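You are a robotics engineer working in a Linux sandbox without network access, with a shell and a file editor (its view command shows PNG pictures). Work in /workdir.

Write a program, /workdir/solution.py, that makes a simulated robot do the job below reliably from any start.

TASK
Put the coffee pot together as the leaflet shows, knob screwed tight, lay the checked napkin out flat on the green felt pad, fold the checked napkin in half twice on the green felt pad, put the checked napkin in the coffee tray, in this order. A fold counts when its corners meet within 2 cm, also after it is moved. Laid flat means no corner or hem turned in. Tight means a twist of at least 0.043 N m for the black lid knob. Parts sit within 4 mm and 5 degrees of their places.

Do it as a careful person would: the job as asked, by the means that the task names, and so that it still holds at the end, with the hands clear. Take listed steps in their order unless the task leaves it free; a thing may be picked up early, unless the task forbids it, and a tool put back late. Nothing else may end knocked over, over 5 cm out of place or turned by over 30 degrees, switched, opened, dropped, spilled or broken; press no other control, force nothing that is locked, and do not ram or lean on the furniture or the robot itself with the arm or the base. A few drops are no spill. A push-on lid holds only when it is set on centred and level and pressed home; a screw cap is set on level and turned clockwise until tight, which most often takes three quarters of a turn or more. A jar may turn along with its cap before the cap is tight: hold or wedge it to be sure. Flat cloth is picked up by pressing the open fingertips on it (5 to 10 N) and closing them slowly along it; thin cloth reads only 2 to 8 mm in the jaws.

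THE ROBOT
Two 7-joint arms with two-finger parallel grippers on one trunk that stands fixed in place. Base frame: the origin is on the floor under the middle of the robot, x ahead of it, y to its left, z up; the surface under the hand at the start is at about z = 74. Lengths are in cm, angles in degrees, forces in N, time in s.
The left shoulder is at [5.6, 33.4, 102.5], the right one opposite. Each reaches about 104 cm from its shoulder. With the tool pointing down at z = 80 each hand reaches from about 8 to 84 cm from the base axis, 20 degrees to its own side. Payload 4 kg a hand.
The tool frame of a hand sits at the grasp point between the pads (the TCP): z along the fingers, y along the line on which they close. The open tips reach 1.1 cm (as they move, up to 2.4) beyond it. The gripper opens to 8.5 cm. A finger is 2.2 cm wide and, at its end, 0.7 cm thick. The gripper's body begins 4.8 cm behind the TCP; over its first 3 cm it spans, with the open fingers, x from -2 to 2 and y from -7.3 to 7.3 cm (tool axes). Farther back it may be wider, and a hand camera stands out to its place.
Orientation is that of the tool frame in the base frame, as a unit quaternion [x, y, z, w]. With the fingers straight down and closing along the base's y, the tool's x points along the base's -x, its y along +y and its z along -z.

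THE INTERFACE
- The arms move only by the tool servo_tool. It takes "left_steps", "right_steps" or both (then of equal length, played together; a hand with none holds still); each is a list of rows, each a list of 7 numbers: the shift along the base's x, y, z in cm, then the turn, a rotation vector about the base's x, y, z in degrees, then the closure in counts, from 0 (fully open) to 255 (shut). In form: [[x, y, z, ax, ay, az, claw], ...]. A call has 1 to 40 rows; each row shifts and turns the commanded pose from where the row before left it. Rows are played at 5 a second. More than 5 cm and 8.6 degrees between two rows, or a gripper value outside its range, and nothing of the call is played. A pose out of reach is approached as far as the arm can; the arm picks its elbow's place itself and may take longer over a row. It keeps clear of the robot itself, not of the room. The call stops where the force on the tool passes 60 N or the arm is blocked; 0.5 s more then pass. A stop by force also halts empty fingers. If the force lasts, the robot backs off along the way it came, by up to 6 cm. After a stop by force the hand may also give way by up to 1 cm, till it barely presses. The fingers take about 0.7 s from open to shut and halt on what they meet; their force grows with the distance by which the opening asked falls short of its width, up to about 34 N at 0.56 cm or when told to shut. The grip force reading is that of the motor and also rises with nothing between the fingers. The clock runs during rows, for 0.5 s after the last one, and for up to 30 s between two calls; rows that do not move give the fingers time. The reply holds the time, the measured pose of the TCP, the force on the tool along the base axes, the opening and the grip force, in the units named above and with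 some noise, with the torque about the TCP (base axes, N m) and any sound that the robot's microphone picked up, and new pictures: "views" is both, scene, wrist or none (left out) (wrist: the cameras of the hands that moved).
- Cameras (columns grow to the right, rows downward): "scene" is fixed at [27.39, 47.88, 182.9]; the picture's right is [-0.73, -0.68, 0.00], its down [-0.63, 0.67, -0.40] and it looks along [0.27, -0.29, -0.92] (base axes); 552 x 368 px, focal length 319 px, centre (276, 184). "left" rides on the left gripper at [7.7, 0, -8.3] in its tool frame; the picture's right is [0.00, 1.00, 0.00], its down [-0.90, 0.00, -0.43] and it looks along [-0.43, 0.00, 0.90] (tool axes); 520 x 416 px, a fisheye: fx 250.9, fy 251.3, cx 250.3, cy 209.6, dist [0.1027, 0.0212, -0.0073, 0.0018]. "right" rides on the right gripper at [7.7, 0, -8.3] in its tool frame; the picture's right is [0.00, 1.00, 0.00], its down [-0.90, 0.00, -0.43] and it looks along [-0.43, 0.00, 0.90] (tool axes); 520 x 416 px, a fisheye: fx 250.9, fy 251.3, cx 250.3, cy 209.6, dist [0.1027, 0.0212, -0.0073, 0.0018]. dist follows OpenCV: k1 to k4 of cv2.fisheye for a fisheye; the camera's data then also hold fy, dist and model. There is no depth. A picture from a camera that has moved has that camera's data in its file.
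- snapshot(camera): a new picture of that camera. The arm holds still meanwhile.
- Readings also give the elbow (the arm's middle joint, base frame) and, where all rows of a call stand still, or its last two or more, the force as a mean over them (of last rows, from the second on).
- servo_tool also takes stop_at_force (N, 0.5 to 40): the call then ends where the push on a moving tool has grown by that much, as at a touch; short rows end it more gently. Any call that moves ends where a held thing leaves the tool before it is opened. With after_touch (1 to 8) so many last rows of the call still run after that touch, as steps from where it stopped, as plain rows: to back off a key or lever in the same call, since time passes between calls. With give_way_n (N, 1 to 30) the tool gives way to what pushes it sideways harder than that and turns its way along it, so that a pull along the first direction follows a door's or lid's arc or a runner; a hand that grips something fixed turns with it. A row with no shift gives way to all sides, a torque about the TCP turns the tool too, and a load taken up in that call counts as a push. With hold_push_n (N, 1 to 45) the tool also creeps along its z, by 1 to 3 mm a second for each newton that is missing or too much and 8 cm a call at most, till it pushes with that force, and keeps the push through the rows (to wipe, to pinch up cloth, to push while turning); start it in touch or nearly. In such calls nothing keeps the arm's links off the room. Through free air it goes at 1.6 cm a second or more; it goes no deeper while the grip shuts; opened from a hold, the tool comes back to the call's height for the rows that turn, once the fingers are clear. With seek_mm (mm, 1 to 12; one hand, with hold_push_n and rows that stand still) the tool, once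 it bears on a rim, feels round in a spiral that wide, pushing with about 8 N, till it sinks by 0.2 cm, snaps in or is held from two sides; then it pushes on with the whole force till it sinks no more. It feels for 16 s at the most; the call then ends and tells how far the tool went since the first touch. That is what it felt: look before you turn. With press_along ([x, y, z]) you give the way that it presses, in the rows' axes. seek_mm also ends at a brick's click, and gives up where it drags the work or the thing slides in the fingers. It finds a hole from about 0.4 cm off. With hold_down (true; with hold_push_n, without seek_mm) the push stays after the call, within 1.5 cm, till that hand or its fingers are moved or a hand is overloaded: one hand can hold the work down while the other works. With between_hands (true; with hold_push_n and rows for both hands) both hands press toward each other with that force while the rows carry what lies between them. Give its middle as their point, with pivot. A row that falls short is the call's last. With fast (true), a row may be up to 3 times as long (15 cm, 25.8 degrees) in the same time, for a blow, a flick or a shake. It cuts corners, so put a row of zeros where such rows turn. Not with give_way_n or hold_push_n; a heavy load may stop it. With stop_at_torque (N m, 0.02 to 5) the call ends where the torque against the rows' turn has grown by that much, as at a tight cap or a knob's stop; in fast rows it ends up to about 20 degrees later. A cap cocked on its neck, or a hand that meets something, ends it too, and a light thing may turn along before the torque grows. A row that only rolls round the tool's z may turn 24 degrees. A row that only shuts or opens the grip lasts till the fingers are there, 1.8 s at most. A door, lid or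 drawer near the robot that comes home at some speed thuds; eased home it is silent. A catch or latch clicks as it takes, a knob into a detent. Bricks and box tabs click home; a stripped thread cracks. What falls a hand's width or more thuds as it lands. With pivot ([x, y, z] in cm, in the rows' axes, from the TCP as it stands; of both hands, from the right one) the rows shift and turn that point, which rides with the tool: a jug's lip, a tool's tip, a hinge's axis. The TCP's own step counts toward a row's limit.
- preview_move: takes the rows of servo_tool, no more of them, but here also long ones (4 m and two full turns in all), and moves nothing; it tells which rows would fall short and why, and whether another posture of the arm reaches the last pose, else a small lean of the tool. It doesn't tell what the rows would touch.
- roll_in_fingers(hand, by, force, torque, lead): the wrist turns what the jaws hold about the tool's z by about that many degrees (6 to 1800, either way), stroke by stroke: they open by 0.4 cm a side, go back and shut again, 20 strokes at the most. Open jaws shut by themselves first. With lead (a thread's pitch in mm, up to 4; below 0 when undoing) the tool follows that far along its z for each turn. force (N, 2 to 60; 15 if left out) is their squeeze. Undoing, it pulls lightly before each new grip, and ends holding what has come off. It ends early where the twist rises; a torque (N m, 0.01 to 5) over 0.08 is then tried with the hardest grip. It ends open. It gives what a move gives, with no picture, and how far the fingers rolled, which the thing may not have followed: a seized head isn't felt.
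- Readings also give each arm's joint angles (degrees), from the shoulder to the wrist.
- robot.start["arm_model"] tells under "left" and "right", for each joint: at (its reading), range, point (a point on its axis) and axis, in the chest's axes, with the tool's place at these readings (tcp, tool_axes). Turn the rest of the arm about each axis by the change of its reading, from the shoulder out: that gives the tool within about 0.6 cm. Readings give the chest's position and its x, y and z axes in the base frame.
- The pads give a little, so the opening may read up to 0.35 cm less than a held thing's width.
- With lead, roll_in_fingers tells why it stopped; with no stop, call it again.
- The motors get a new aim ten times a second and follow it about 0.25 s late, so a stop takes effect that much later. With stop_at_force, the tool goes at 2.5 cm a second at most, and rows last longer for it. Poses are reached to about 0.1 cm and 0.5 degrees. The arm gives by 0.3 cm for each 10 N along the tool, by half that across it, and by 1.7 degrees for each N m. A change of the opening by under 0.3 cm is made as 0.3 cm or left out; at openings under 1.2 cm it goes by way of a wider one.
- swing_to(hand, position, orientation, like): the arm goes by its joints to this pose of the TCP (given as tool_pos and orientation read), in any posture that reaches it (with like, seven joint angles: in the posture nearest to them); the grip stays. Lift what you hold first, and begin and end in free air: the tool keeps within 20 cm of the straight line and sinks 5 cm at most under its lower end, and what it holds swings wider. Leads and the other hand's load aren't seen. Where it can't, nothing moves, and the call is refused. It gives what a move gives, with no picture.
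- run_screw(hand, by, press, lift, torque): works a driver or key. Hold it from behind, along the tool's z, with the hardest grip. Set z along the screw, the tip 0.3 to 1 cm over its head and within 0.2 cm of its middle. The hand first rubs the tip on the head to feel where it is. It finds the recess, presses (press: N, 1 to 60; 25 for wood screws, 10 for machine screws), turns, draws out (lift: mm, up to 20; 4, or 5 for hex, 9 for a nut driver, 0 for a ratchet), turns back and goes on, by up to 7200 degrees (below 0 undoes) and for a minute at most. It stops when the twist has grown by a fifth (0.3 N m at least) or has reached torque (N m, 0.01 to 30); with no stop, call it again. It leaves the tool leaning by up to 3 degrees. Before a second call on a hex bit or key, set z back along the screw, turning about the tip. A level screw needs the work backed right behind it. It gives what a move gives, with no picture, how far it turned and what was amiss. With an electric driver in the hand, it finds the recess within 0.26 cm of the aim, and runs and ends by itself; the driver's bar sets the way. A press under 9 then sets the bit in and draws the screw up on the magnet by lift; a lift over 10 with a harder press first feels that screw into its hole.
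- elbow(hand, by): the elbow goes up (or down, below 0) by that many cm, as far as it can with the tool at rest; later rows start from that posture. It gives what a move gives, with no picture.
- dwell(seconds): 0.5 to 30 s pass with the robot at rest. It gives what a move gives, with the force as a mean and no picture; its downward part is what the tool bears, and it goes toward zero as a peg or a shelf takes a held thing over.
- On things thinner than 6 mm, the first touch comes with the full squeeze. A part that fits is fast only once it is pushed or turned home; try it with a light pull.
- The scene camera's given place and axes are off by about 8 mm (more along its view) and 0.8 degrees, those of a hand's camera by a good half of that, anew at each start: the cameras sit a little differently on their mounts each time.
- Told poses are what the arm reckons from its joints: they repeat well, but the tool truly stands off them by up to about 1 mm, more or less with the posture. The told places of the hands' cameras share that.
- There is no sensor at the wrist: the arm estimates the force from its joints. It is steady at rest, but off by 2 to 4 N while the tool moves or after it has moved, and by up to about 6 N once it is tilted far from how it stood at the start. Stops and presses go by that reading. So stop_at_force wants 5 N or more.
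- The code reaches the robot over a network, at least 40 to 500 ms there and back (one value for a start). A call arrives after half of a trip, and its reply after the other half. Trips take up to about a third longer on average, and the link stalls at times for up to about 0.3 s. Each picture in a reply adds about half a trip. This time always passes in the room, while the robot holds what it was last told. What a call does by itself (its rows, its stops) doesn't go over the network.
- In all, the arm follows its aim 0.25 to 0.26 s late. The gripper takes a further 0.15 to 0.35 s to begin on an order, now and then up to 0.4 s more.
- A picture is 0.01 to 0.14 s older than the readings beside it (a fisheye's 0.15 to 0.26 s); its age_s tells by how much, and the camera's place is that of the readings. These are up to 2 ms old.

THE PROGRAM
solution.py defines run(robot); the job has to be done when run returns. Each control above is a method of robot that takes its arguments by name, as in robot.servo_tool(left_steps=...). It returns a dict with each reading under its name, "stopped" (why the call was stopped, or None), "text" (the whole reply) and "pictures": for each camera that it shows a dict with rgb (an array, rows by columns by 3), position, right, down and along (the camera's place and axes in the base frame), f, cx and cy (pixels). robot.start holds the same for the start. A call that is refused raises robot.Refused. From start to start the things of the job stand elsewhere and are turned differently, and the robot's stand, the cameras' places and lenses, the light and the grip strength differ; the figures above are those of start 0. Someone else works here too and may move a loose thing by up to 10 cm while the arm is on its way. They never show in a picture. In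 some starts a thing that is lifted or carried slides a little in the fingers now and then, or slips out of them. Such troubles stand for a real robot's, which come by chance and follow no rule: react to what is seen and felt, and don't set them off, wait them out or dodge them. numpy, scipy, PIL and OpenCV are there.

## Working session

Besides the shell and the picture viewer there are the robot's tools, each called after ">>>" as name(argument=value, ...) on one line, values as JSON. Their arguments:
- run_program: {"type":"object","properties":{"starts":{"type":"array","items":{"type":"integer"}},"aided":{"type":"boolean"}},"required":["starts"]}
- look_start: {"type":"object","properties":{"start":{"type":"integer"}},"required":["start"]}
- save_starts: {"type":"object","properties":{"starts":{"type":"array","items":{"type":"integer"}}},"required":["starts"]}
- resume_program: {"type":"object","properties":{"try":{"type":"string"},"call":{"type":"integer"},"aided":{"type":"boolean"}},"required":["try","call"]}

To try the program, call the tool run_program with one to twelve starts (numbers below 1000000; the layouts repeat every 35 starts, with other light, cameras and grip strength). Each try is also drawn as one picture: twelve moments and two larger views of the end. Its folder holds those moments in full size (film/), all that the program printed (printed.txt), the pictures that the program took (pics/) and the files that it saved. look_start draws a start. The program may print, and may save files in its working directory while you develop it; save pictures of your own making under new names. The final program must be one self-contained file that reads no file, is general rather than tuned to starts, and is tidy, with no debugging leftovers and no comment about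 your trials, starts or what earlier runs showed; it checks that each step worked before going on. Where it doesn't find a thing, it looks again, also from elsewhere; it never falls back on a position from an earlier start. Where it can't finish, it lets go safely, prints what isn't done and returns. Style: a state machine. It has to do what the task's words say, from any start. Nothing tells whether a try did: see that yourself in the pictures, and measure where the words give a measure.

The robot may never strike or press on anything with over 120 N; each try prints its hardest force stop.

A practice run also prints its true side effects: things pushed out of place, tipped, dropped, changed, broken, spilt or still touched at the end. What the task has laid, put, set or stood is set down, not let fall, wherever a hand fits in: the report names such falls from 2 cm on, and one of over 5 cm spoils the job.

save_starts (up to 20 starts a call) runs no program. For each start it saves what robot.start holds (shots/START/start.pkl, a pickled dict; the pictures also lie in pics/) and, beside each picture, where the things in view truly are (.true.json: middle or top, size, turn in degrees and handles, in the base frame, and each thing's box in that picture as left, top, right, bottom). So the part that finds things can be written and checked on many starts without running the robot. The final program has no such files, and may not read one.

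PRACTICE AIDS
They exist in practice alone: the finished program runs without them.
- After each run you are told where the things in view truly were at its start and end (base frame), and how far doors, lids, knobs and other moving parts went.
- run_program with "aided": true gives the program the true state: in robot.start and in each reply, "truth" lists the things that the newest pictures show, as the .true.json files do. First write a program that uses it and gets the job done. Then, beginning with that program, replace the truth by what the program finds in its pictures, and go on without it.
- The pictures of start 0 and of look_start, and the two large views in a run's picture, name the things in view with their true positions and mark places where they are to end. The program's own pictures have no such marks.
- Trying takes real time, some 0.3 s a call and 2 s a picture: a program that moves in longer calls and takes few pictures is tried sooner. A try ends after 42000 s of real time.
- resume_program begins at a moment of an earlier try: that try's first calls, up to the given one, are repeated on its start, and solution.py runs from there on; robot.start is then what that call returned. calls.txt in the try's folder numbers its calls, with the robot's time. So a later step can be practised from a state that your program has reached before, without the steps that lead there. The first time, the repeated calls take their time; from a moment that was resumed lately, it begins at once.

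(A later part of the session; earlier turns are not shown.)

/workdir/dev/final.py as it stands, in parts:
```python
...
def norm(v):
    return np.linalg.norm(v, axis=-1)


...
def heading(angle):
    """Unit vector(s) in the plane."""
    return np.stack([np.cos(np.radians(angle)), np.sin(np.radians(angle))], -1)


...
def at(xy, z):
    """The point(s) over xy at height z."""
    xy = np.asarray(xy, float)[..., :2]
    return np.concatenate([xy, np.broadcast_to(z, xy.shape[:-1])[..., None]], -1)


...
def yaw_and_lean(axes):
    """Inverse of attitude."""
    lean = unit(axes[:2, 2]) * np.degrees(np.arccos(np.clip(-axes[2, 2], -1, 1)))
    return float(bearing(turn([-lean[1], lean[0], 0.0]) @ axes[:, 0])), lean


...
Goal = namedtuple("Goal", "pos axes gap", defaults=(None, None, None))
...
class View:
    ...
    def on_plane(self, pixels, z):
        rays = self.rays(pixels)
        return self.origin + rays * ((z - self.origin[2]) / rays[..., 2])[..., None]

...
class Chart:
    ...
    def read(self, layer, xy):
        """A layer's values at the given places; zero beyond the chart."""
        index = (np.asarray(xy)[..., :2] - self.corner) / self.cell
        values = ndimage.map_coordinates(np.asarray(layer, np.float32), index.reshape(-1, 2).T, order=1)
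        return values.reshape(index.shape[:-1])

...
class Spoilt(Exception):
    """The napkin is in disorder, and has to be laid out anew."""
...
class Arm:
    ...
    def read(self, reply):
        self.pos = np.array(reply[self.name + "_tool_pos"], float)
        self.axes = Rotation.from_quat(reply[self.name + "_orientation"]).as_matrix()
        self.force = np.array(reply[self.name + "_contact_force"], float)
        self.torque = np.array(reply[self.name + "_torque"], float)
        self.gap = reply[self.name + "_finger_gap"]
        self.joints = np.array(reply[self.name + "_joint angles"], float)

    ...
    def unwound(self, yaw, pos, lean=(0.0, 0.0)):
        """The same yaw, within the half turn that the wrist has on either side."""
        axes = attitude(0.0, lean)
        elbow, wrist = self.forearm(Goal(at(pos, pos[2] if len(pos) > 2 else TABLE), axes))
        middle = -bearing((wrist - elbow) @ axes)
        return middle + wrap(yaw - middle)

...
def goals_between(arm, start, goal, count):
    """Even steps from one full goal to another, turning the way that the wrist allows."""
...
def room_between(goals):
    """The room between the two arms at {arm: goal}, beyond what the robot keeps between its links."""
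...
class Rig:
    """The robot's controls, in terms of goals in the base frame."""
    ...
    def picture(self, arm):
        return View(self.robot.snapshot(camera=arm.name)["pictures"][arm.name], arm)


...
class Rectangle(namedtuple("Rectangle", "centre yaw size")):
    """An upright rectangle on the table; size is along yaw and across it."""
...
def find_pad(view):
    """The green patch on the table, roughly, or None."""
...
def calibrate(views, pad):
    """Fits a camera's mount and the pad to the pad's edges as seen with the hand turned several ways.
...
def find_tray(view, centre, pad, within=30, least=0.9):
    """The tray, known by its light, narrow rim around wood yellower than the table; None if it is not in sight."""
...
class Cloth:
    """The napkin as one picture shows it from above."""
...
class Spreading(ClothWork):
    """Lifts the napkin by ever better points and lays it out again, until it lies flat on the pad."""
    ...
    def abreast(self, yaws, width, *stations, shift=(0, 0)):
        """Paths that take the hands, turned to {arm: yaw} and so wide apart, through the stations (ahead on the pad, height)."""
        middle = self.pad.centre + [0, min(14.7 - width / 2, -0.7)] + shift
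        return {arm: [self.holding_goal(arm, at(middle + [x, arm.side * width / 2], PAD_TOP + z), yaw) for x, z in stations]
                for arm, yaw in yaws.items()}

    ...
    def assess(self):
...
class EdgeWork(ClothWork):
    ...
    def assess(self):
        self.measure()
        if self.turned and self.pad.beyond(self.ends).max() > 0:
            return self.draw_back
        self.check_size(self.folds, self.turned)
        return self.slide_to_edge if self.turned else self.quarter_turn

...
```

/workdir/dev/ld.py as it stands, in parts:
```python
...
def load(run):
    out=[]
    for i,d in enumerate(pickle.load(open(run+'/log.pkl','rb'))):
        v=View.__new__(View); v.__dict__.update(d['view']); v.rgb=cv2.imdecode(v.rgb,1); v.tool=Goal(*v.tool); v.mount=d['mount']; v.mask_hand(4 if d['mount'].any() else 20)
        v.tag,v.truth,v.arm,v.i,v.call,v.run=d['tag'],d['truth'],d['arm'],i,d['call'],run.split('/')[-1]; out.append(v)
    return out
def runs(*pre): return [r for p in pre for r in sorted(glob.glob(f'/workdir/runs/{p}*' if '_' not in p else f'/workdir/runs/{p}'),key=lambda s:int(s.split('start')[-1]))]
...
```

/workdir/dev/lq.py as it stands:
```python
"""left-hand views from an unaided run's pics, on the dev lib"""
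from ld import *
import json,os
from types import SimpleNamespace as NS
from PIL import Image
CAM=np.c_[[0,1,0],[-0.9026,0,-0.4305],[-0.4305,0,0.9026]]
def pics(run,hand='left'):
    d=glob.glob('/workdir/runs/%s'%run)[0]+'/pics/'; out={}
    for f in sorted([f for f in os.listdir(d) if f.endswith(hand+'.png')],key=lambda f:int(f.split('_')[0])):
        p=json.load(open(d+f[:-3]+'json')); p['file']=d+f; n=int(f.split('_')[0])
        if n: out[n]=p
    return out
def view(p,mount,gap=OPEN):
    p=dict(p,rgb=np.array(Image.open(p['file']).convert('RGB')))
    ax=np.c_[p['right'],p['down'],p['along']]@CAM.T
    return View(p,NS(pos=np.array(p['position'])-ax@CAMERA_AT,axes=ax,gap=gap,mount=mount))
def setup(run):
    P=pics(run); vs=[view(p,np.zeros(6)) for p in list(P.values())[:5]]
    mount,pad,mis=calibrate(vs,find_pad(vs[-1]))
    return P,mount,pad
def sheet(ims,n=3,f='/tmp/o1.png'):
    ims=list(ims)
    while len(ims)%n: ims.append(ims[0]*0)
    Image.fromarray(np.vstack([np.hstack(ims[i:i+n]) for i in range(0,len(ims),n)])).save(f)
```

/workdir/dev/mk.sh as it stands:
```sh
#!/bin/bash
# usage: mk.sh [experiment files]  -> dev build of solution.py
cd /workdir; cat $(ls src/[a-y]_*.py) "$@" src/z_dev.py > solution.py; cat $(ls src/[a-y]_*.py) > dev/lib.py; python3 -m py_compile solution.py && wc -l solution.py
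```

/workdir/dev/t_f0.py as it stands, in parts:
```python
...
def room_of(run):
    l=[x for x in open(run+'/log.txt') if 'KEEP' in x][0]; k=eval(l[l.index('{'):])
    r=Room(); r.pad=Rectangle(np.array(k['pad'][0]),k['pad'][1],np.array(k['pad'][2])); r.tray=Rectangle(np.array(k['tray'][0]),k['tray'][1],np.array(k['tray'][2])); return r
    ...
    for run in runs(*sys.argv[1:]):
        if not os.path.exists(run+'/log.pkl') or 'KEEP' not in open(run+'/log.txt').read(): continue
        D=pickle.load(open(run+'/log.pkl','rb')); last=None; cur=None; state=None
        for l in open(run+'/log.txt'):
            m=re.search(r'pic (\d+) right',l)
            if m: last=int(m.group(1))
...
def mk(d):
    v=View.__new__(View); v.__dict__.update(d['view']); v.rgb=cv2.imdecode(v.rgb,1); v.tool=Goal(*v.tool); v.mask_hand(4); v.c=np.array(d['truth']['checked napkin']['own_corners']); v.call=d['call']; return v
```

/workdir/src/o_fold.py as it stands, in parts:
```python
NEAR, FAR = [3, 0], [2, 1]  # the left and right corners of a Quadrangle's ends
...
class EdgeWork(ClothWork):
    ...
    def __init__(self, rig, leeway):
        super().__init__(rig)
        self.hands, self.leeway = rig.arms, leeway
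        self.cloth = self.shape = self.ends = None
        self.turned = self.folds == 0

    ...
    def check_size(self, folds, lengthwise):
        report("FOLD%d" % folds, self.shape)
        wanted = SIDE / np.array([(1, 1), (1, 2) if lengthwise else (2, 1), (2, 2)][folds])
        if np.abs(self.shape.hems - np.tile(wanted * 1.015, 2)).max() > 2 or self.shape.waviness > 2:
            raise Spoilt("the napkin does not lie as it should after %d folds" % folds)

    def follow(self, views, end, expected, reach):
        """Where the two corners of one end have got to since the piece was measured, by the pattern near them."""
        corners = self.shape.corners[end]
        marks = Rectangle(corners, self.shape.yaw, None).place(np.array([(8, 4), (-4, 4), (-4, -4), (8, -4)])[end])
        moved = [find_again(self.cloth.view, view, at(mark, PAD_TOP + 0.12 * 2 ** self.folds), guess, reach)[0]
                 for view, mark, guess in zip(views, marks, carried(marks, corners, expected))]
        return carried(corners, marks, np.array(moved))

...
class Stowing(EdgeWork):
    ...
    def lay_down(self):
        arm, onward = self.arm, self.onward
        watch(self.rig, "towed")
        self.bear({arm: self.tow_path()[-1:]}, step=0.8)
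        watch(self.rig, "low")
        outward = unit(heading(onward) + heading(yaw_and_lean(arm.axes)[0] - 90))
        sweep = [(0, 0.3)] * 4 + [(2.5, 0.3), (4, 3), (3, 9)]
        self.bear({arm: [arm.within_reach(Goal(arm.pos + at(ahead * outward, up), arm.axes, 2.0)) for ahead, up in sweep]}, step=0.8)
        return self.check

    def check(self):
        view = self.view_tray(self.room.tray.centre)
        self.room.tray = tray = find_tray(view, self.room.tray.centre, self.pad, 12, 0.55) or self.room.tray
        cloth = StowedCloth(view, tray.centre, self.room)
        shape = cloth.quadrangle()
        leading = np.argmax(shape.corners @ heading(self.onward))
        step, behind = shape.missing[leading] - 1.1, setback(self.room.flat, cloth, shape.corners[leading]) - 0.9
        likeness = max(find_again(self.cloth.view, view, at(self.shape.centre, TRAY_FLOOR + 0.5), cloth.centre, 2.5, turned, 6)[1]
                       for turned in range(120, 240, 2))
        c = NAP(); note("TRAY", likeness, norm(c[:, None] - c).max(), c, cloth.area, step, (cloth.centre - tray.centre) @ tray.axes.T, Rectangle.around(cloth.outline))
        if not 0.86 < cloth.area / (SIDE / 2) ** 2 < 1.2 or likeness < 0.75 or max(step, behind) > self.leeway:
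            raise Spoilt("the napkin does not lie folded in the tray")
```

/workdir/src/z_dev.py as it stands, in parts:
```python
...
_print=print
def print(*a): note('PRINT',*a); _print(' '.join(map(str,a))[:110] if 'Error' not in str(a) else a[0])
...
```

```bash
cd /workdir && sed -n 372,394p runs/134_start364/calls.txt && cd dev && cat > t_su.py <<'E'
from lq import *
run=sys.argv[1]
L=pics(run,'left'); R=pics(run,'right')
vs=[view(p,np.zeros(6)) for p in list(L.values())[:5]]; ml,pad,_=calibrate(vs,find_pad(vs[-1]))
vs=[view(p,np.zeros(6)) for p in list(R.values())[1:6]]; mr,pad2,_=calibrate(vs,find_pad(vs[-1]))
tray=find_tray(view(list(R.values())[6],mr),pad.centre+[22,-32],pad)
f=lambda r:'Rectangle(np.array(%s),%.2f,np.array(%s))'%(np.round(r.centre,2).tolist(),r.yaw,np.round(r.size,2).tolist())
print('r.pad=%s; r.tray=%s; r.napkin=r.pad.centre'%(f(pad),f(tray))); print('rig.left.mount=np.array(%s); rig.right.mount=np.array(%s)'%(np.round(ml,3).tolist(),np.round(mr,3).tolist()))
E
python3 t_su.py 134_start364; sed -n 120,215p ../src/o_fold.py
```

```text
372 905.1 s servo_tool
373 906.1 s servo_tool
374 909.9 s servo_tool
375 909.9 s snapshot
376 913.8 s servo_tool
377 915.0 s servo_tool
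378 918.5 s servo_tool
379 919.6 s servo_tool
380 923.4 s servo_tool
381 923.5 s snapshot
382 928.2 s swing_to
383 933.5 s swing_to
384 935.8 s servo_tool
385 938.7 s servo_tool
386 943.3 s servo_tool
387 945.0 s servo_tool
388 946.8 s servo_tool
389 954.8 s servo_tool
390 954.9 s snapshot
391 954.9 s snapshot
392 961.6 s servo_tool
393 965.0 s servo_tool
394 967.5 s servo_tool
r.pad=Rectangle(np.array([57.96, -4.72]),0.01,np.array([38.93, 38.44])); r.tray=Rectangle(np.array([78.76, -39.52]),80.00,np.array([22.5, 21.0])); r.napkin=r.pad.centre
rig.left.mount=np.array([-0.409, -0.056, -0.553, 0.024, -0.374, 0.037]); rig.right.mount=np.array([-0.322, 0.025, -0.068, -0.022, -0.119, -0.296])
        return self.assess

    def slide_to_edge(self):
        centre = self.pad.place([TABLE_EDGE - self.overhang + self.length / 2, (-2.6, -7, -5)[self.folds]])
        ready = Rectangle(centre, self.pad.yaw, self.piece.size)
        for _ in range(3):
            self.slide(*([*piece.centre, piece.yaw] for piece in (self.piece, ready)))
            views = [self.view_napkin()] * 2
            far = self.follow(views, FAR, ready.corners[FAR], 5)
            self.ends = self.follow(views, NEAR, carried(self.shape.corners[NEAR], self.shape.corners[FAR], far), 1.7)
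            note("astray", self.ends - ready.corners[NEAR], self.ends, NAP())
            if (np.abs(self.ends - ready.corners[NEAR]) < [0.6 if self.folds else 0.3, 1.5]).all():
                return self.grip_end
        return self.assess

    def grip_end(self):
        """The lower fingers come up the table's face under the drooping corners, and stroke them outward."""
        rig, droop = self.rig, self.overhang + 0.5
        for arm, (goal,) in self.at_edge((-2, -8, 21, 7.5, 4)).items():
            rig.swing(arm, goal)
        rig.go(self.at_edge((0, -1.8, 3, 7.5, 4)))
        rig.go(self.at_edge((1.9, -1.8, 1, 7.5, 8), (1.7, -1.8, -droop, 7.5, 10), (JAWS_OUT, 3.6, -2.5 - droop, 7.5, 10)), step=1.2, rest=1)
        both(rig, "in", self.hands)
        rig.go(self.at_edge((JAWS_OUT, self.bite + 0.4, -1.6, 6, 6), (JAWS_OUT, self.bite, 0, 2.2, 2)), step=0.3, rest=2)
        both(rig, "up", self.hands)
        for arm, path in reversed(self.at_edge((JAWS_OUT, self.bite, 0, SHUT, 2)).items()):
            rig.go({arm: path}, step=0.6, rest=4)
        both(rig, "shut", self.hands)
        self.check_hold(self.hands)
        return self.carry


class Folding(EdgeWork):
    """Halves the napkin by turning its near end over onto its far end."""

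    def __init__(self, rig, leeway, folds):
        self.folds = folds
        super().__init__(rig, leeway)

    def over_piece(self, far, *stations, inside=EdgeWork.bite, gap=SHUT):
        """Paths that take the near corners through the stations (back from the far corners, height, flip, most lean).

        Where the two ends differ in width, the loose corners of a folded piece, on the right, are the ones to meet.
        """
        left, right = far
        half = self.piece.size[1] / 2
        end = Rectangle(right + half * unit(left - right) if self.folds else (left + right) / 2, bearing(left - right) - 90, None)
        spare = dict(zip(self.hands, TABLE_EDGE - JAWS_OUT - (self.ends - self.pad.centre) @ self.pad.axes[0]))

        def goal(arm, back, height, flip, most):
            tips = at(end.place([-back - spare[arm], arm.side * (half - inside)]) - CREEP[self.folds], PAD_TOP + height)
            options = []
            for lean, short in sorted(itertools.product(range(most, -15, -5), range(0, 60, 10)), key=lambda way: way[1] - way[0]):
                wide = side_goal(arm, tips + [0, arm.side * (inside + 0.5), 0], lean, flip - short)
                options.append((min(self.ease(arm, wide), 90 - arm.posture(wide)[6]), lean, flip - short))
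                if options[-1][0] > 0.2:
                    break
            return side_goal(arm, tips, *max(options)[1:], gap)

        return {arm: [goal(arm, *station) for station in stations] for arm in self.hands}

    # The states.

    def carry(self):
        """The jaws roll with the slope of the cloth, lest it pleat behind them.

        Lifting draws the far end nearer, so on the way down the cameras look where that has come to rest.
        """
        rig, trail = self.rig, (22.3, 20.9)[self.folds]
        far = self.ends + (self.overhang + trail - (2.8, 1)[self.folds]) * self.pad.axes[0]
        self.bear(self.over_piece(far, (trail + 0.5, 5, 20, 60), (trail, 17, 70, 75), (17, 15.2, 90, 75), (13, 13.8, 102, 75),
                                  (9.5, 12.3, 114, 75), (8, 11.4, 140, 60)), step=1.5, rest=2)
        far = self.follow([rig.picture(arm) for arm in rig.arms], FAR, far, 1.9)
        note("TRIAL top", np.array(far), NAP())
        self.room.napkin = np.mean(far, 0) - SIDE / 4 * self.pad.axes[0]
        self.bear(self.over_piece(far, (6, 9.7, 127, 75), (3.3, 6.6, 140, 72), (1.6, 4.2, 152, 66), (0, 1.2, 172, 56)), step=1.0, rest=1)
        both(rig, "down", self.hands)
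        self.release(self.hands)
        both(rig, "out", self.hands)
        rig.move(self.over_piece(far, (12, 22, 100, 45), inside=-4, gap=2.8))
        for arm in rig.arms:
            rig.swing(arm, self.rest_goal(arm))
        return self.check

    def check(self):
        """Layers that miss each other make the piece too long, leave a step in its corner, or shift its pattern."""
        if not self.folds:
            self.room.flat = self.cloth
        self.measure()
        self.check_size(self.folds + 1, False)
        excess = self.shape.hems[::2 - self.folds].max() - SIDE / 2 - (0.85, 1.25)[self.folds]
        step = self.shape.missing[FAR[self.folds:]].max()
        behind = setback(self.room.flat, self.cloth, self.shape.corners[1]) if self.folds else 0
        if max(excess, step - (1.15, 0.8)[self.folds], step + behind - 1.3) > self.leeway:
            raise Spoilt("the corners of the fold do not meet")
```

```bash
cd /workdir/dev && cat > t_gp2.py <<'E'
import sys,re,glob,numpy as np
from collections import Counter
def C(l):
    m=re.findall(r'\[\[.*?\]\]',l)[-1]; return np.array([float(x) for x in re.findall(r'-?\d+\.?\d*',m)]).reshape(-1,3)
O={1:[],2:[]}
for d in sorted(sum([glob.glob('../runs/%s_start*'%r) for r in sys.argv[1:]],[])):
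    try: L=open(d+'/log.txt').read().split('\n')
    except: continue
    fold=None
    for i,l in enumerate(L):
        m=re.search(r'\] FOLD(\d)',l)
        if m: fold=int(m.group(1))
        if 'TRIAL shut' in l and fold and 'STATE carry' in L[i+1]:
            gs=[eval(re.search(r'shut (\[.*?\])',l).group(1))[1]]; res=-1
            for x in L[i+1:]:
                m=re.search(r'servo_tool.*\|r .*? g([\d.]+) ',x)
                if m and gs[-1]<1.5: gs.append(float(m.group(1)))
                if re.search(r'\] (FOLD|TRAY)',x): c=C(x); res=np.linalg.norm(c[:,None]-c,axis=-1).max(); break
            O[fold].append((min(gs),d[8:],[int(round(100*g)) for g in gs[:-1]],round(float(res),1)))
for k in O:
    print(k,len(O[k]),sorted(Counter(o[0] for o in O[k]).items()))
    for o in sorted(O[k]):
        if o[0]<(0,.185,.265)[k] or o[3]>2.6: print('  ',*o)
E
python3 t_gp2.py 099 100 101 102 103 104 105 106 107 127
```

```text
1 102 [(0.15, 3), (0.16, 5), (0.17, 4), (0.19, 15), (0.2, 50), (0.21, 17), (0.22, 7), (0.24, 1)]
   0.15 102_start148 [15, 15, 15] 1.0
   0.15 105_start190 [20, 20, 15] 1.3
   0.15 107_start250 [19, 15, 15] 1.4
   0.16 103_start175 [21, 16, 16] 2.5
   0.16 103_start175 [21, 21, 16] 2.1
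   0.16 105_start175 [21, 16, 16] 3.5
   0.16 107_start256 [16, 20, 20] 1.1
   0.16 107_start260 [19, 16, 19] 1.3
   0.17 106_start192 [17, 20, 20] 1.3
   0.17 107_start258 [17, 17, 17] 3.9
   0.17 107_start258 [24, 17, 17] 1.9
   0.17 107_start262 [20, 17, 17] 15.0
   0.19 106_start218 [19, 19, 19] 2.8
   0.2 127_start360 [20, 20, 20] 2.7
   0.21 103_start175 [21, 21, 21] 2.7
2 69 [(0.23, 2), (0.24, 1), (0.26, 1), (0.27, 13), (0.28, 19), (0.29, 13), (0.3, 1), (0.31, 4), (0.32, 8), (0.33, 7)]
   0.23 105_start175 [28, 23, 23, 23, 23, 23] 25.3
   0.23 127_start360 [32, 23, 23, 23, 23, 23] 23.2
   0.24 127_start361 [32, 24, 24, 24, 24, 24] 25.3
   0.26 107_start253 [36, 26, 26, 26, 26, 26] 1.4
```

```bash
cd /workdir && python3 - <<'E'
import sys; sys.path.insert(0,'/workdir/dev'); from ed import *
sub('o_fold.py','''        self.cloth = self.shape = self.ends = None
''','''        self.cloth = self.shape = self.ends = self.thickness = None
''','''    def follow(self, views''','''    def check_layers(self):
        """A corner that drops from the jaws may end hidden, but they then read a layer less on the way."""
        if self.thickness < (0, 0.18, 0.25)[self.folds] - self.leeway / 20:
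            raise Spoilt("a corner has slipped from the jaws")

    def follow(self, views''','''        far = self.follow([rig.picture(arm) for arm in rig.arms], FAR, far, 1.9)
''','''        self.thickness = rig.right.gap
        far = self.follow([rig.picture(arm) for arm in rig.arms], FAR, far, 1.9)
''','''        self.check_size(self.folds + 1, False)
''','''        self.check_layers()
        self.check_size(self.folds + 1, False)
''','''        arm, onward = self.arm, self.onward
''','''        arm, onward = self.arm, self.onward
        self.thickness = arm.gap
''','''            raise Spoilt("the napkin does not lie folded in the tray")
''','''            raise Spoilt("the napkin does not lie folded in the tray")
        self.check_layers()
''')
E
cat > dev/x_364.py <<'E'

def run(robot):
    _print(robot.start['left_finger_gap'],robot.start['right_finger_gap'],robot.start['right_grip_force'],robot.start['left_grip_force'])
    for k in range(4):
        r=robot.dwell(seconds=.5); _print(r['left_finger_gap'],r['right_finger_gap'],r['left_grip_force'],r['right_grip_force'])
E
dev/mk.sh dev/x_364.py; diff -r src dev/src_bak15
```

```text
2324 solution.py
diff -r src/o_fold.py dev/src_bak15/o_fold.py
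34c34
<         self.cloth = self.shape = self.ends = self.thickness = None
---
>         self.cloth = self.shape = self.ends = None
64,68d63
<     def check_layers(self):
<         """A corner that drops from the jaws may end hidden, but they then read a layer less on the way."""
<         if self.thickness < (0, 0.18, 0.25)[self.folds] - self.leeway / 20:
<             raise Spoilt("a corner has slipped from the jaws")
< 
197d191
<         self.thickness = rig.right.gap
215d208
<         self.check_layers()
298d290
<         self.thickness = arm.gap
319d310
<         self.check_layers()
```

>>> resume_program(try="134_start364", call=389, aided=true)

```text
start 364: the program ran to its end; ended at 959 s after 4 calls; force stops 0; side effects: checked napkin is still touched; picture: runs/135_start364/film.png
truly, at the start (base frame, cm): blue enamel pot middle [65.1, 20.4, 80.0], turned 8.0 degrees; filter chamber middle [66.8, 35.6, 78.0], turned -86.0 degrees; coffee tamper middle [63.9, 48.9, 76.7], turned -88.0 degrees; water sieve middle [51.6, 49.4, 74.9], turned 11.0 degrees; enamel lid middle [44.1, 27.0, 75.5], turned 164.0 degrees; black lid knob middle [53.7, 31.8, 75.1], turned -87.0 degrees; checked napkin middle [47.7, -38.5, 76.0], its own corners [[40.4, -29.7, 74.1], [37.3, -39.1, 74.7], [58.4, -42.7, 74.1], [52.2, -31.3, 75.6]], 28% lying open; green felt pad top [58.0, -4.7, 74.4], turned -90.0 degrees; coffee tray top [78.9, -39.7, 74.5], turned -99.0 degrees
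truly, at the end (base frame, cm): blue enamel pot middle [65.1, 20.4, 80.0], turned 8.0 degrees; filter chamber middle [65.4, 20.4, 88.6], turned -92.0 degrees; coffee tamper middle [65.6, 20.3, 87.7], turned -113.0 degrees; water sieve middle [65.4, 20.4, 91.9], turned 83.0 degrees; enamel lid middle [65.4, 20.4, 93.5], turned -10.0 degrees; black lid knob middle [65.4, 20.4, 95.7], turned -141.0 degrees; checked napkin middle [46.5, -10.7, 76.8], its own corners [[56.8, -18.2, 74.5], [56.2, -18.3, 74.5], [47.2, -19.4, 86.2], [49.2, -10.3, 74.6]], 30% lying open; green felt pad top [58.0, -4.7, 74.4], turned -90.0 degrees; coffee tray top [78.9, -39.7, 74.5], turned -99.0 degrees; coffee tray middle [78.9, -39.7, 75.5], turned -99.0 degrees
0.19 0.17 32.1 33.0
0.19 0.17 33.2 33.3
0.19 0.17 33.1 33.1
0.19 0.17 32.5 32.7
0.19 0.17 33.1 32.8
```

```bash
cd /workdir && grep -l "other arm" runs/1[0-3]*/printed.txt runs/09[5-9]*/printed.txt runs/1[0-3]*/log.txt 2>/dev/null; grep -n -i "block\|stop" runs/134_start370/calls.txt | head -20; cat runs/134_start370/printed.txt; ls runs/134_start370/pics | sort -n | tr '\n' ' ' | sed 's/[0-9]*_[a-z]*.json//g; s/.png//g; s/_right/r/g; s/_left/l/g'
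```

```text
runs/134_start370/printed.txt
runs/103_start180/log.txt
lay_by_two: the fingers do not hold the cloth
grip_end: the fingers do not hold the cloth
grip_end: the fingers do not hold the cloth
the corners of the fold do not meet
lay_by_two: stopped in row 4 (left hand): the arm was blocked (hand on the other arm); the commanded pose is now the measured one
the corners of the fold do not meet
 000l  000r  000_scene  006r  009r  011r  014r  016r  019r  021r  028l  030l  033l  035l  038l  040l  043l  045l  048l  050l  053l  055l  059l  063l  071l  074l  076l  079l  083l  093l  096l  098l  101l  105l  114l  117l  119l  122l  125l  133l  136l  138l  140l  143l  147l  155l  210l  213r  224r  241r  258r  275r  292r  305r  307r  316r  336r  344r  353r  373r  381r  390r  400l  401r  408r  410r  418r  424r  433l  434r  442r  444r  454r  465r  475r  486r  496r  519r  530r  546r  561r  571r  579r  589r  604r  617r  619r  627r  636l  637r  645r  647r  654r  660r  669l  670r  678r  680r  690r  700r  716r  731r  747r  755r  768r  770r  778r  787l  788r  795r  797r  805r  811r  820l  821r  828r  830r  832r  839r  846r  855l  857l  862r 
```

```bash
cd /workdir && grep -n "other arm" -B12 -A3 runs/103_start180/log.txt | cut -c1-300; awk '$1>=395 && $1<=470' runs/134_start370/calls.txt | awk '{printf "%s:%s:%s ",$1,$2,substr($4,1,2)}'; ls runs/134_start370/film; cat runs/134_start370/pics/496_right.json
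```

```text
341-[494|716]    #218 servo_tool  |l [76.46, 21.32, 76.67] F[0.6, 0.4, 2.2] T0.01 g4.64 q[8, 76, -2, 24, -1, 81, 11] E28 |r [56.97, 2.48, 76.66] F[0.3, -0.4, 1.9] T0.15 g4.61 q[23, 60, -28, 67, 30, 57, 40] E-20  
342-[496|727]    #219 servo_tool {'hold_push_n': 7} |l [76.48, 21.33, 76.85] F[0.3, 0.7, 7.0] T0.0 g1.57 q[8, 75, -2, 25, -1, 80, 11] E28 |r [57.14, 2.5, 76.92] F[3.4, 0.0, 6.5] T0.07 g1.54 q[23, 60, -28, 67, 30, 57, 40] E-20  
343-[504|751]    #220 servo_tool {'hold_push_n': 7} |l [76.38, 21.11, 76.88] F[-1.0, -0.6, 6.9] T0.02 g0.45 q[8, 76, -2, 24, -1, 81, 11] E28 |r [57.18, 2.55, 76.92] F[3.3, -0.3, 8.3] T0.06 g0.16 q[23, 60, -27, 67, 30, 57, 40] E-19  
344-[505|757]    #221 servo_tool  |l [76.36, 21.43, 79.17] F[-0.3, 1.0, 1.6] T0.08 g0.16 q[8, 74, -2, 23, -1, 84, 11] E28 |r [56.68, 2.33, 79.19] F[1.4, 1.0, 2.0] T0.04 g0.16 q[23, 58, -28, 67, 29, 60, 40] E-20  
345-[505|757] pinched [0.16, 0.16] variant 0
346-[506|760]    #222 servo_tool  |l [75.18, 21.16, 88.47] F[0.4, -0.7, 0.0] T-0.23 g0.16 q[8, 68, -2, 19, -1, 93, 10] E28 |r [57.17, 2.77, 88.43] F[0.8, 0.5, 1.2] T0.11 g0.16 q[23, 53, -30, 60, 26, 72, 43] E-21  
347-[511|777]    #223 servo_tool  |l [54.99, 16.95, 113.74] F[2.2, 0.2, 1.9] T0.04 g0.16 q[28, 30, 22, 51, -11, 101, -118] E23 |r [55.09, -8.27, 113.69] F[1.2, 0.3, 2.9] T0.12 g0.16 q[18, 38, -25, 39, 15, 106, 26] E-26  
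348-[513|785]    #224 servo_tool {'stop_at_force': 7} |r [55.01, -11.45, 113.74] F[3.7, 2.6, 0.0] T0.08 g0.16 q[13, 35, -25, 44, 14, 103, 29] E-28 STOP stopped in row 11 (right hand): the force on the tool changed by as much as was asked; the stopped in row 11 (right hand): the force on the tool cha
349-[513|785] STRETCH 27.84 [ 0.9 -1.2  0.7] [3.7 2.6 0. ]
350-[517|796]    #225 servo_tool  |l [37.01, 18.23, 95.86] F[-0.7, -1.9, 0.8] T-0.01 g0.16 q[40, 11, 17, 112, -4, 58, -128] E28 |r [37.11, -9.28, 95.76] F[0.0, 0.8, 1.8] T0.14 g0.16 q[16, 19, -28, 103, 10, 60, 12] E-30  
351-[521|806]    #226 servo_tool  |l [64.63, 16.69, 81.36] F[-0.5, -1.9, 2.2] T0.04 g0.16 q[39, 67, 30, 49, 2, 81, -131] E9 |r [66.01, -9.18, 80.78] F[0.9, 1.9, 1.6] T0.01 g0.16 q[14, 60, -20, 55, 18, 67, 29] E-25  
352-[522|809]    #227 servo_tool  |l [64.89, 16.75, 81.36] F[-0.5, -2.8, 1.0] T0.01 g0.16 q[39, 68, 30, 47, 2, 82, -131] E9 |r [66.05, -9.23, 80.75] F[1.5, 1.7, 1.8] T0.04 g0.16 q[14, 60, -20, 55, 18, 67, 29] E-25  
353:[522|811]    #228 servo_tool  |l [64.88, 16.67, 81.4] F[-0.2, -1.4, 1.5] T0.06 g0.16 q[39, 68, 30, 47, 2, 82, -131] E9 |r [66.04, -9.21, 80.76] F[0.9, 1.5, 1.7] T0.02 g0.16 q[14, 60, -20, 55, 18, 67, 29] E-25 STOP stopped in row 1 (left hand): the arm was blocked (arm near the other arm); the co
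354-[523|813]    #229 servo_tool  |l [64.88, 16.67, 81.39] F[-0.3, -1.5, 1.5] T0.06 g0.16 q[39, 68, 30, 47, 2, 82, -131] E9 |r [66.03, -9.21, 80.75] F[1.0, 1.5, 1.7] T0.0 g0.16 q[14, 60, -20, 55, 18, 67, 29] E-25  stops so far: 1
355-[523|813] PRINT lay_by_two: the move fell short
356-[523|813] STATE recover 1
395:967.5:se 396:969.6:se 397:971.1:se 398:975.6:se 399:980.2:se 400:983.4:se 401:986.2:se 402:986.3:sn 403:990.8:se 404:992.1:se 405:994.9:se 406:995.6:se 407:996.6:se 408:1002.1:se 409:1006.7:se 410:1009.9:se 411:1012.7:se 412:1012.8:sn 413:1016.4:se 414:1017.6:se 415:1021.0:se 416:1023.5:se 417:1024.5:se 418:1029.6:se 419:1034.0:se 420:1037.3:se 421:1040.1:se 422:1040.2:sn 423:1043.9:se 424:1045.1:se 425:1048.5:se 426:1051.3:se 427:1052.3:se 428:1057.3:se 429:1061.8:se 430:1065.0:se 431:1067.8:se 432:1067.9:sn 433:1071.7:se 434:1072.8:se 435:1076.6:se 436:1079.6:se 437:1080.6:se 438:1085.4:se 439:1090.0:se 440:1093.2:se 441:1096.1:se 442:1096.1:sn 443:1102.7:se 444:1106.6:se 445:1107.8:se 446:1120.3:se 447:1123.9:se 448:1124.9:se 449:1126.3:se 450:1130.8:se 451:1132.7:se 452:1134.6:se 453:1136.5:se 454:1140.5:se 455:1141.7:se 456:1142.8:se 457:1144.2:se 458:1145.6:se 459:1146.8:se 460:1148.2:se 461:1152.2:se 462:1155.4:se 463:1158.6:se 464:1158.9:sn 465:1162.7:se 466:1163.9:se 467:1167.5:se 468:1170.2:se 469:1171.2:se 470:1175.1:se 00_0s.png
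01_60s.png
02_108s.png
03_189s.png
04_312s.png
05_491s.png
06_758s.png
07_941s.png
08_1163s.png
09_1436s.png
10_1777s.png
11_2148s.png
{"position": [55.28, 1.3, 116.16], "right": [0.004, -1.0, 0.0084], "down": [-0.9536, -0.0013, 0.301], "along": [-0.301, -0.0092, -0.9536], "f": 250.9, "cx": 250.3, "cy": 209.6, "fy": 251.3, "dist": [0.1027, 0.0212, -0.0073, 0.0018], "model": "fisheye", "age_s": 0.169}
```

```bash
cd /workdir/dev && python3 t_su.py 134_start370 > /tmp/su.txt; cat /tmp/su.txt; cat > t_370.py <<'E'
from lq import *
import z_model
class Bot:
    Refused=KeyError
    start=z_model.start()
rig=Rig(Bot()); r=rig.room
exec(open('/tmp/su.txt').read())
c=np.array([63.5,30.4]); r.posts['pot']=[(c,5.5,86.),(c,4.6,94),(c,1.5,97)]+[(c+o*heading(3),1.5,86.) for o in(-8.7,-6.5,6.5,8.7)]
R=pics('134_start370','right'); s=Spreading(rig)
for n in (444,454,465,475,486,496):
    v=view(R[n],rig.right.mount); s.look_at_cloth=lambda:Cloth(v,v.on_plane(v.middle+[0,-60],74.4)[:2],r)
    st=s.assess(); print(n,st.__name__,s.cloth.area)
    if st==s.lay_by_two:
        goals,rot=s.plan
        yaws={a:a.unwound(yaw_and_lean(g.axes)[0],g.pos) for a,g in goals.items()}
        width=max(norm(goals[rig.left].pos-goals[rig.right].pos)-2,17)
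        y2={a:np.clip(y+rot[a]+15*a.side,-135,135)-15*a.side for a,y in yaws.items()}
        p=s.abreast(y2,width,(-8,37))
        print([g.pos for g in goals.values()],list(yaws.values()),list(y2.values()),width,room_between(goals),room_between({a:q[0] for a,q in p.items()}))
    s.misses+=1
sheet([np.array(Image.open(R[n]['file']).convert('RGB')) for n in (444,454,465,475,486,496,519,530,546)])
E
cat > z_model.py <<'E'
import pickle,glob
def start(): return pickle.load(open(sorted(glob.glob('/workdir/shots/*/start.pkl'))[0],'rb'))
E
python3 t_370.py
```

```text
r.pad=Rectangle(np.array([58.0, 5.18]),0.13,np.array([38.89, 38.43])); r.tray=Rectangle(np.array([77.2, -32.02]),66.00,np.array([22.5, 21.0])); r.napkin=r.pad.centre
rig.left.mount=np.array([-0.421, -0.085, 0.211, -0.166, 0.414, -0.32]); rig.right.mount=np.array([0.125, -0.295, 0.234, 0.016, 0.442, 0.003])Traceback (most recent call last):
  File "/workdir/dev/t_370.py", line 12, in <module>
    st=s.assess(); print(n,st.__name__,s.cloth.area)
  File "/workdir/dev/lib.py", line 1767, in assess
    note("CLOTH area", cloth.area, "open", TRUTH.get("checked napkin", {}).get("lies_open"), shape.hems, shape.missing, shape.waviness, TRUTH.get("checked napkin", {}).get("own_corners"))
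                                           ^^^^^
NameError: name 'TRUTH' is not defined
```

```bash
cd /workdir/dev && sed -i 's/^import z_model/import z_model,builtins; builtins.TRUTH={}/' t_370.py && python3 t_370.py
```

```text
444 lay_by_one 265.995
454 lay_by_one 270.3375
465 lay_by_one 268.4475
475 lay_by_one 284.8275
486 lay_by_one 285.03
496 lay_by_two 429.16499999999996
[array([47.97, -3.02, 76.55]), array([ 56.35, -17.79,  76.33])] [np.float64(-14.411245884708002), np.float64(11.815796306059905)] [np.float64(-127.14647215681558), np.float64(-100.91942996604767)] 17 1.2815740239689468 1.6703285223610118
```

```bash
cd /workdir/dev && python3 - <<'E'
s=open('t_370.py').read()
s=s.replace("    s.misses+=1\n","""        mid=(goals[rig.left].pos+goals[rig.right].pos)/2
        up={a:Goal(at(.95*g.pos+.05*mid,88.4),g.axes,0.) for a,g in goals.items()}
        for w in (17,18.5,20):
            p=s.abreast(y2,w,(-8,37))
            G={a:goals_between(a,up[a],p[a][0],10) for a in up}
            print(w,[round(room_between({a:G[a][k] for a in G}),1) for k in range(11)],[round(float(norm(G[rig.left][k].pos-G[rig.right][k].pos)),1) for k in range(11)])
""").replace("for n in (444,454,465,475,486,496):","for n in (496,):")
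open('t_370.py','w').write(s)
E
python3 t_370.py | sed 's/np.float64//g'; grep -n "def lay_by_two" -A28 ../src/n_cloth.py
```

```text
496 lay_by_two 429.16499999999996
[array([48.23, -2.95, 76.8 ]), array([ 57.84, -17.73,  76.4 ])] [(-39.411245884707995), (166.81579630605992)] [(-107.85352784318442), (54.08057003395234)] 17 1.8301286089367022 -0.9398722270410806
17 [(1.5), (-0.5), (-0.7), (-1.8), (-0.9), (-1.3), (-1.7), (-0.6), (-1.4), (-1.3), (-0.9)] [16.8, 16.5, 16.4, 16.2, 16.2, 16.2, 16.2, 16.3, 16.5, 16.7, 17.0]
18.5 [(1.5), (-0.5), (-1.0), (-1.9), (-1.1), (-0.7), (-1.9), (-1.3), (-0.2), (-0.3), (-1.4)] [16.8, 16.7, 16.6, 16.7, 16.7, 16.9, 17.1, 17.4, 17.7, 18.1, 18.5]
20 [(1.5), (-0.4), (-1.2), (-1.6), (-1.4), (-0.9), (-1.2), (-1.2), (-0.3), (0.4), (-0.3)] [16.8, 16.8, 16.9, 17.1, 17.3, 17.6, 18.0, 18.4, 18.9, 19.4, 20.0]
294:    def lay_by_two(self):
295-        """Hangs the napkin from two tips, pulls it taut, and draws it onto the pad over the table's edge."""
296-        rig, (goals, rotations) = self.rig, self.plan
297-        self.pinch(goals)
298-        self.room.napkin = self.pad.centre
299-        yaws = {arm: arm.unwound(yaw_and_lean(arm.axes)[0], arm.pos) for arm in goals}
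300-        between = (rig.left.pos + rig.right.pos) / 2
301-        width = max(norm(rig.left.fingertips - rig.right.fingertips) - 2, 17)
302-        self.bear({arm: [arm.within_reach(Goal(at(0.95 * arm.pos + 0.05 * between, PAD_TOP + 14), arm.axes))] for arm in goals})
303-        self.check_hold(goals)
304-        yaws = {arm: np.clip(yaw + rotations[arm] + 15 * arm.side, -135, 135) - 15 * arm.side for arm, yaw in yaws.items()}
305-        self.bear(self.abreast(yaws, width, (-8, 37)), rest=2)
306-        self.check_hold(goals)
307-        rig.move({rig.right: [Goal(rig.right.pos + [0, width - 42, 0])]}, step=0.4, stop_at_force=7)
308-        width = min(norm(rig.left.fingertips - rig.right.fingertips) - 0.6, 35)
309-        note("STRETCH", width + 0.6, rig.left.force, rig.right.force)
310-        self.check_hold(goals)
311-        self.bear(self.abreast(yaws, width, (TABLE_EDGE - 4, 36), (TABLE_EDGE - 4, 19)), step=3, rest=3)
312-        self.bear(self.laying_paths(yaws, width), step=2.5)
313-        self.release(goals)
314-        self.misses, self.laid = 0, True
315-        return self.assess
316-
317-    def square_up(self):
318-        """Presses lightly with both hands, and so slides the napkin straight and to the middle of the pad."""
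319-        self.slides += 1
320-        self.slide([*self.shape.centre, self.shape.yaw], [*self.home, self.pad.yaw])
321-        self.room.napkin = self.pad.centre
322-        return self.assess
```

```bash
cd /workdir/dev && cat > t_rb.py <<'E'
from t_f0 import *
import z_model,builtins; builtins.TRUTH={}
class Bot:
    Refused=KeyError
    start=z_model.start()
out=[]
for run in runs(*sys.argv[2:]):
    txt=open(run+'/log.txt').read()
    if 'KEEP' not in txt or not os.path.exists(run+'/log.pkl'): continue
    l=[x for x in txt.split('\n') if 'KEEP' in x][0]; k=eval(l[l.index('{'):])
    rig=Rig(Bot()); rig.room=r=room_of(run); r.posts={n:[(np.array(p[0]),p[1],p[2]) for p in v] for n,v in k['posts'].items()}
    D=pickle.load(open(run+'/log.pkl','rb')); last=None; L=txt.split('\n')
    for i,l in enumerate(L):
        m=re.search(r'pic (\d+) right',l)
        if m: last=int(m.group(1))
        m=re.search(r'pinched \[[\d.]+, [\d.]+\] variant (\d)',l)
        if m:
            P=[np.array(eval(x)) for x in re.findall(r'\|[lr] (\[.*?\])',L[i-1])]
            if len(P)<2 or norm(P[0]-P[1])>24.5: continue
            v=mk(D[last]); s=Spreading(rig); s.misses=int(m.group(1)); s.look_at_cloth=lambda:Cloth(v,v.on_plane(v.middle+[0,-60],74.4)[:2],r)
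            if s.assess()!=s.lay_by_two: continue
            goals,rot=s.plan
            yaws={a:a.unwound(yaw_and_lean(g.axes)[0],g.pos) for a,g in goals.items()}
            width=max(norm(goals[rig.left].pos-goals[rig.right].pos)-2,17)
            y2={a:np.clip(y+rot[a]+15*a.side,-135,135)-15*a.side for a,y in yaws.items()}
            p=s.abreast(y2,width,(-8,37))
            G={a:goals_between(a,goals[a]._replace(gap=0.),p[a][0],6) for a in goals}
            rooms=[round(float(room_between({a:G[a][k] for a in G})),1) for k in range(7)]
            nxt=[x for x in L[i+1:i+6] if 'STOP' in x and 'force on the tool' not in x or 'PRINT' in x]
            print('%5.1f'%min(rooms),run[14:],last,'w %.1f'%width,np.round(list(y2.values())),rooms,nxt[0][-90:] if nxt else '',flush=True)
E
(python3 t_rb.py x 105 106 > /tmp/a.txt &  python3 t_rb.py x 107 127 > /tmp/b.txt; wait); cat /tmp/a.txt /tmp/b.txt | wc -l; sort -n /tmp/a.txt /tmp/b.txt | head -24
```

```text
69
 -2.1 127_start358 46 w 19.8 [-55.  56.] [2.1, -0.5, -1.9, -2.1, -2.1, -1.4, -2.0] 
 -2.0 105_start191 34 w 18.1 [-60.  60.] [1.8, -0.0, -0.6, -1.2, -1.0, -1.7, -2.0] 
 -1.8 105_start180 13 w 20.8 [-59.  55.] [1.0, -0.4, -1.1, -1.0, -1.8, -1.7, -1.2] 
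 -1.8 105_start183 18 w 20.1 [-52.  57.] [3.5, 1.3, 0.3, -0.6, -1.5, -1.8, -1.3] 
 -1.8 107_start262 13 w 17.0 [-54.  61.] [1.8, -0.6, -0.7, -1.4, -1.4, -1.8, -1.7] 
 -1.7 106_start216 46 w 17.7 [-55.  53.] [1.8, -0.2, -0.6, -0.8, -1.1, -1.7, -1.7] 
 -1.7 106_start217 45 w 19.9 [-58.  57.] [2.7, -0.5, -1.7, -1.7, -1.3, -0.9, -0.1] 
 -1.7 107_start249 14 w 21.1 [-57.  58.] [3.8, 1.1, -0.5, -0.9, -1.3, -1.7, -1.2] 
 -1.7 127_start354 70 w 17.6 [-57.  55.] [2.8, 0.0, -0.4, -0.8, -1.0, -1.5, -1.7]  15 (right hand): the held thing left the tool; the commanded pose is now the measured one
 -1.7 127_start356 48 w 19.1 [-51.  66.] [1.3, 0.2, -0.6, -0.8, -1.7, -1.2, -0.0] 
 -1.6 106_start214 103 w 19.6 [-65.  61.] [1.7, 0.8, -0.0, -0.8, -1.5, -1.6, -1.0] [1526|3270] PRINT lay_by_two: the fingers do not hold the cloth
 -1.6 107_start262 33 w 18.9 [-45.  47.] [1.0, -0.0, -0.7, -1.2, -1.5, -1.6, -1.5] 
 -1.5 106_start193 72 w 17.0 [-55. -99.] [2.5, -0.1, -1.4, -1.1, -1.5, -0.2, 2.3] 
 -1.5 106_start194 72 w 19.5 [-55.  60.] [2.3, -0.3, -1.4, -1.4, -1.5, -1.4, -1.4] 
 -1.5 107_start250 34 w 17.0 [ -64. -120.] [4.7, 2.7, 0.5, -1.1, -1.5, -0.6, 2.3] 
 -1.5 127_start360 81 w 17.0 [-11.  70.] [2.0, -0.1, -1.5, -1.3, -1.1, -1.2, -1.3] 
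 -1.4 105_start175 47 w 18.3 [-63.  45.] [1.3, 0.7, 0.2, -0.4, -0.9, -1.4, -1.4] 
 -1.4 106_start193 102 w 18.2 [-64.  52.] [1.1, -0.5, -0.6, -0.4, -0.9, -1.4, -0.7] 
 -1.4 106_start193 74 w 20.2 [-72.  88.] [2.7, 2.3, 2.4, 1.5, 0.2, -0.7, -1.4] 
 -1.4 127_start357 53 w 19.5 [-54.  52.] [1.2, -0.5, -0.9, -1.4, -1.3, -0.7, -0.0] 
 -1.3 105_start175 46 w 17.3 [-53.  32.] [2.0, 1.0, 0.1, -0.6, -1.1, -1.3, -1.3] 
 -1.2 127_start355 121 w 17.0 [ -61. -120.] [1.8, 1.1, -0.2, -0.9, -1.2, 0.5, 2.3] 
 -1.1 106_start193 73 w 20.6 [-54.  66.] [4.2, 1.9, 1.1, -0.4, -1.1, -1.1, 0.1] [1001|2029] PRINT lay_by_two: the fingers do not hold the cloth
 -1.1 107_start245 13 w 19.5 [-72.  63.] [1.4, 0.5, -0.0, -0.6, -1.0, -1.1, -1.1] 
```

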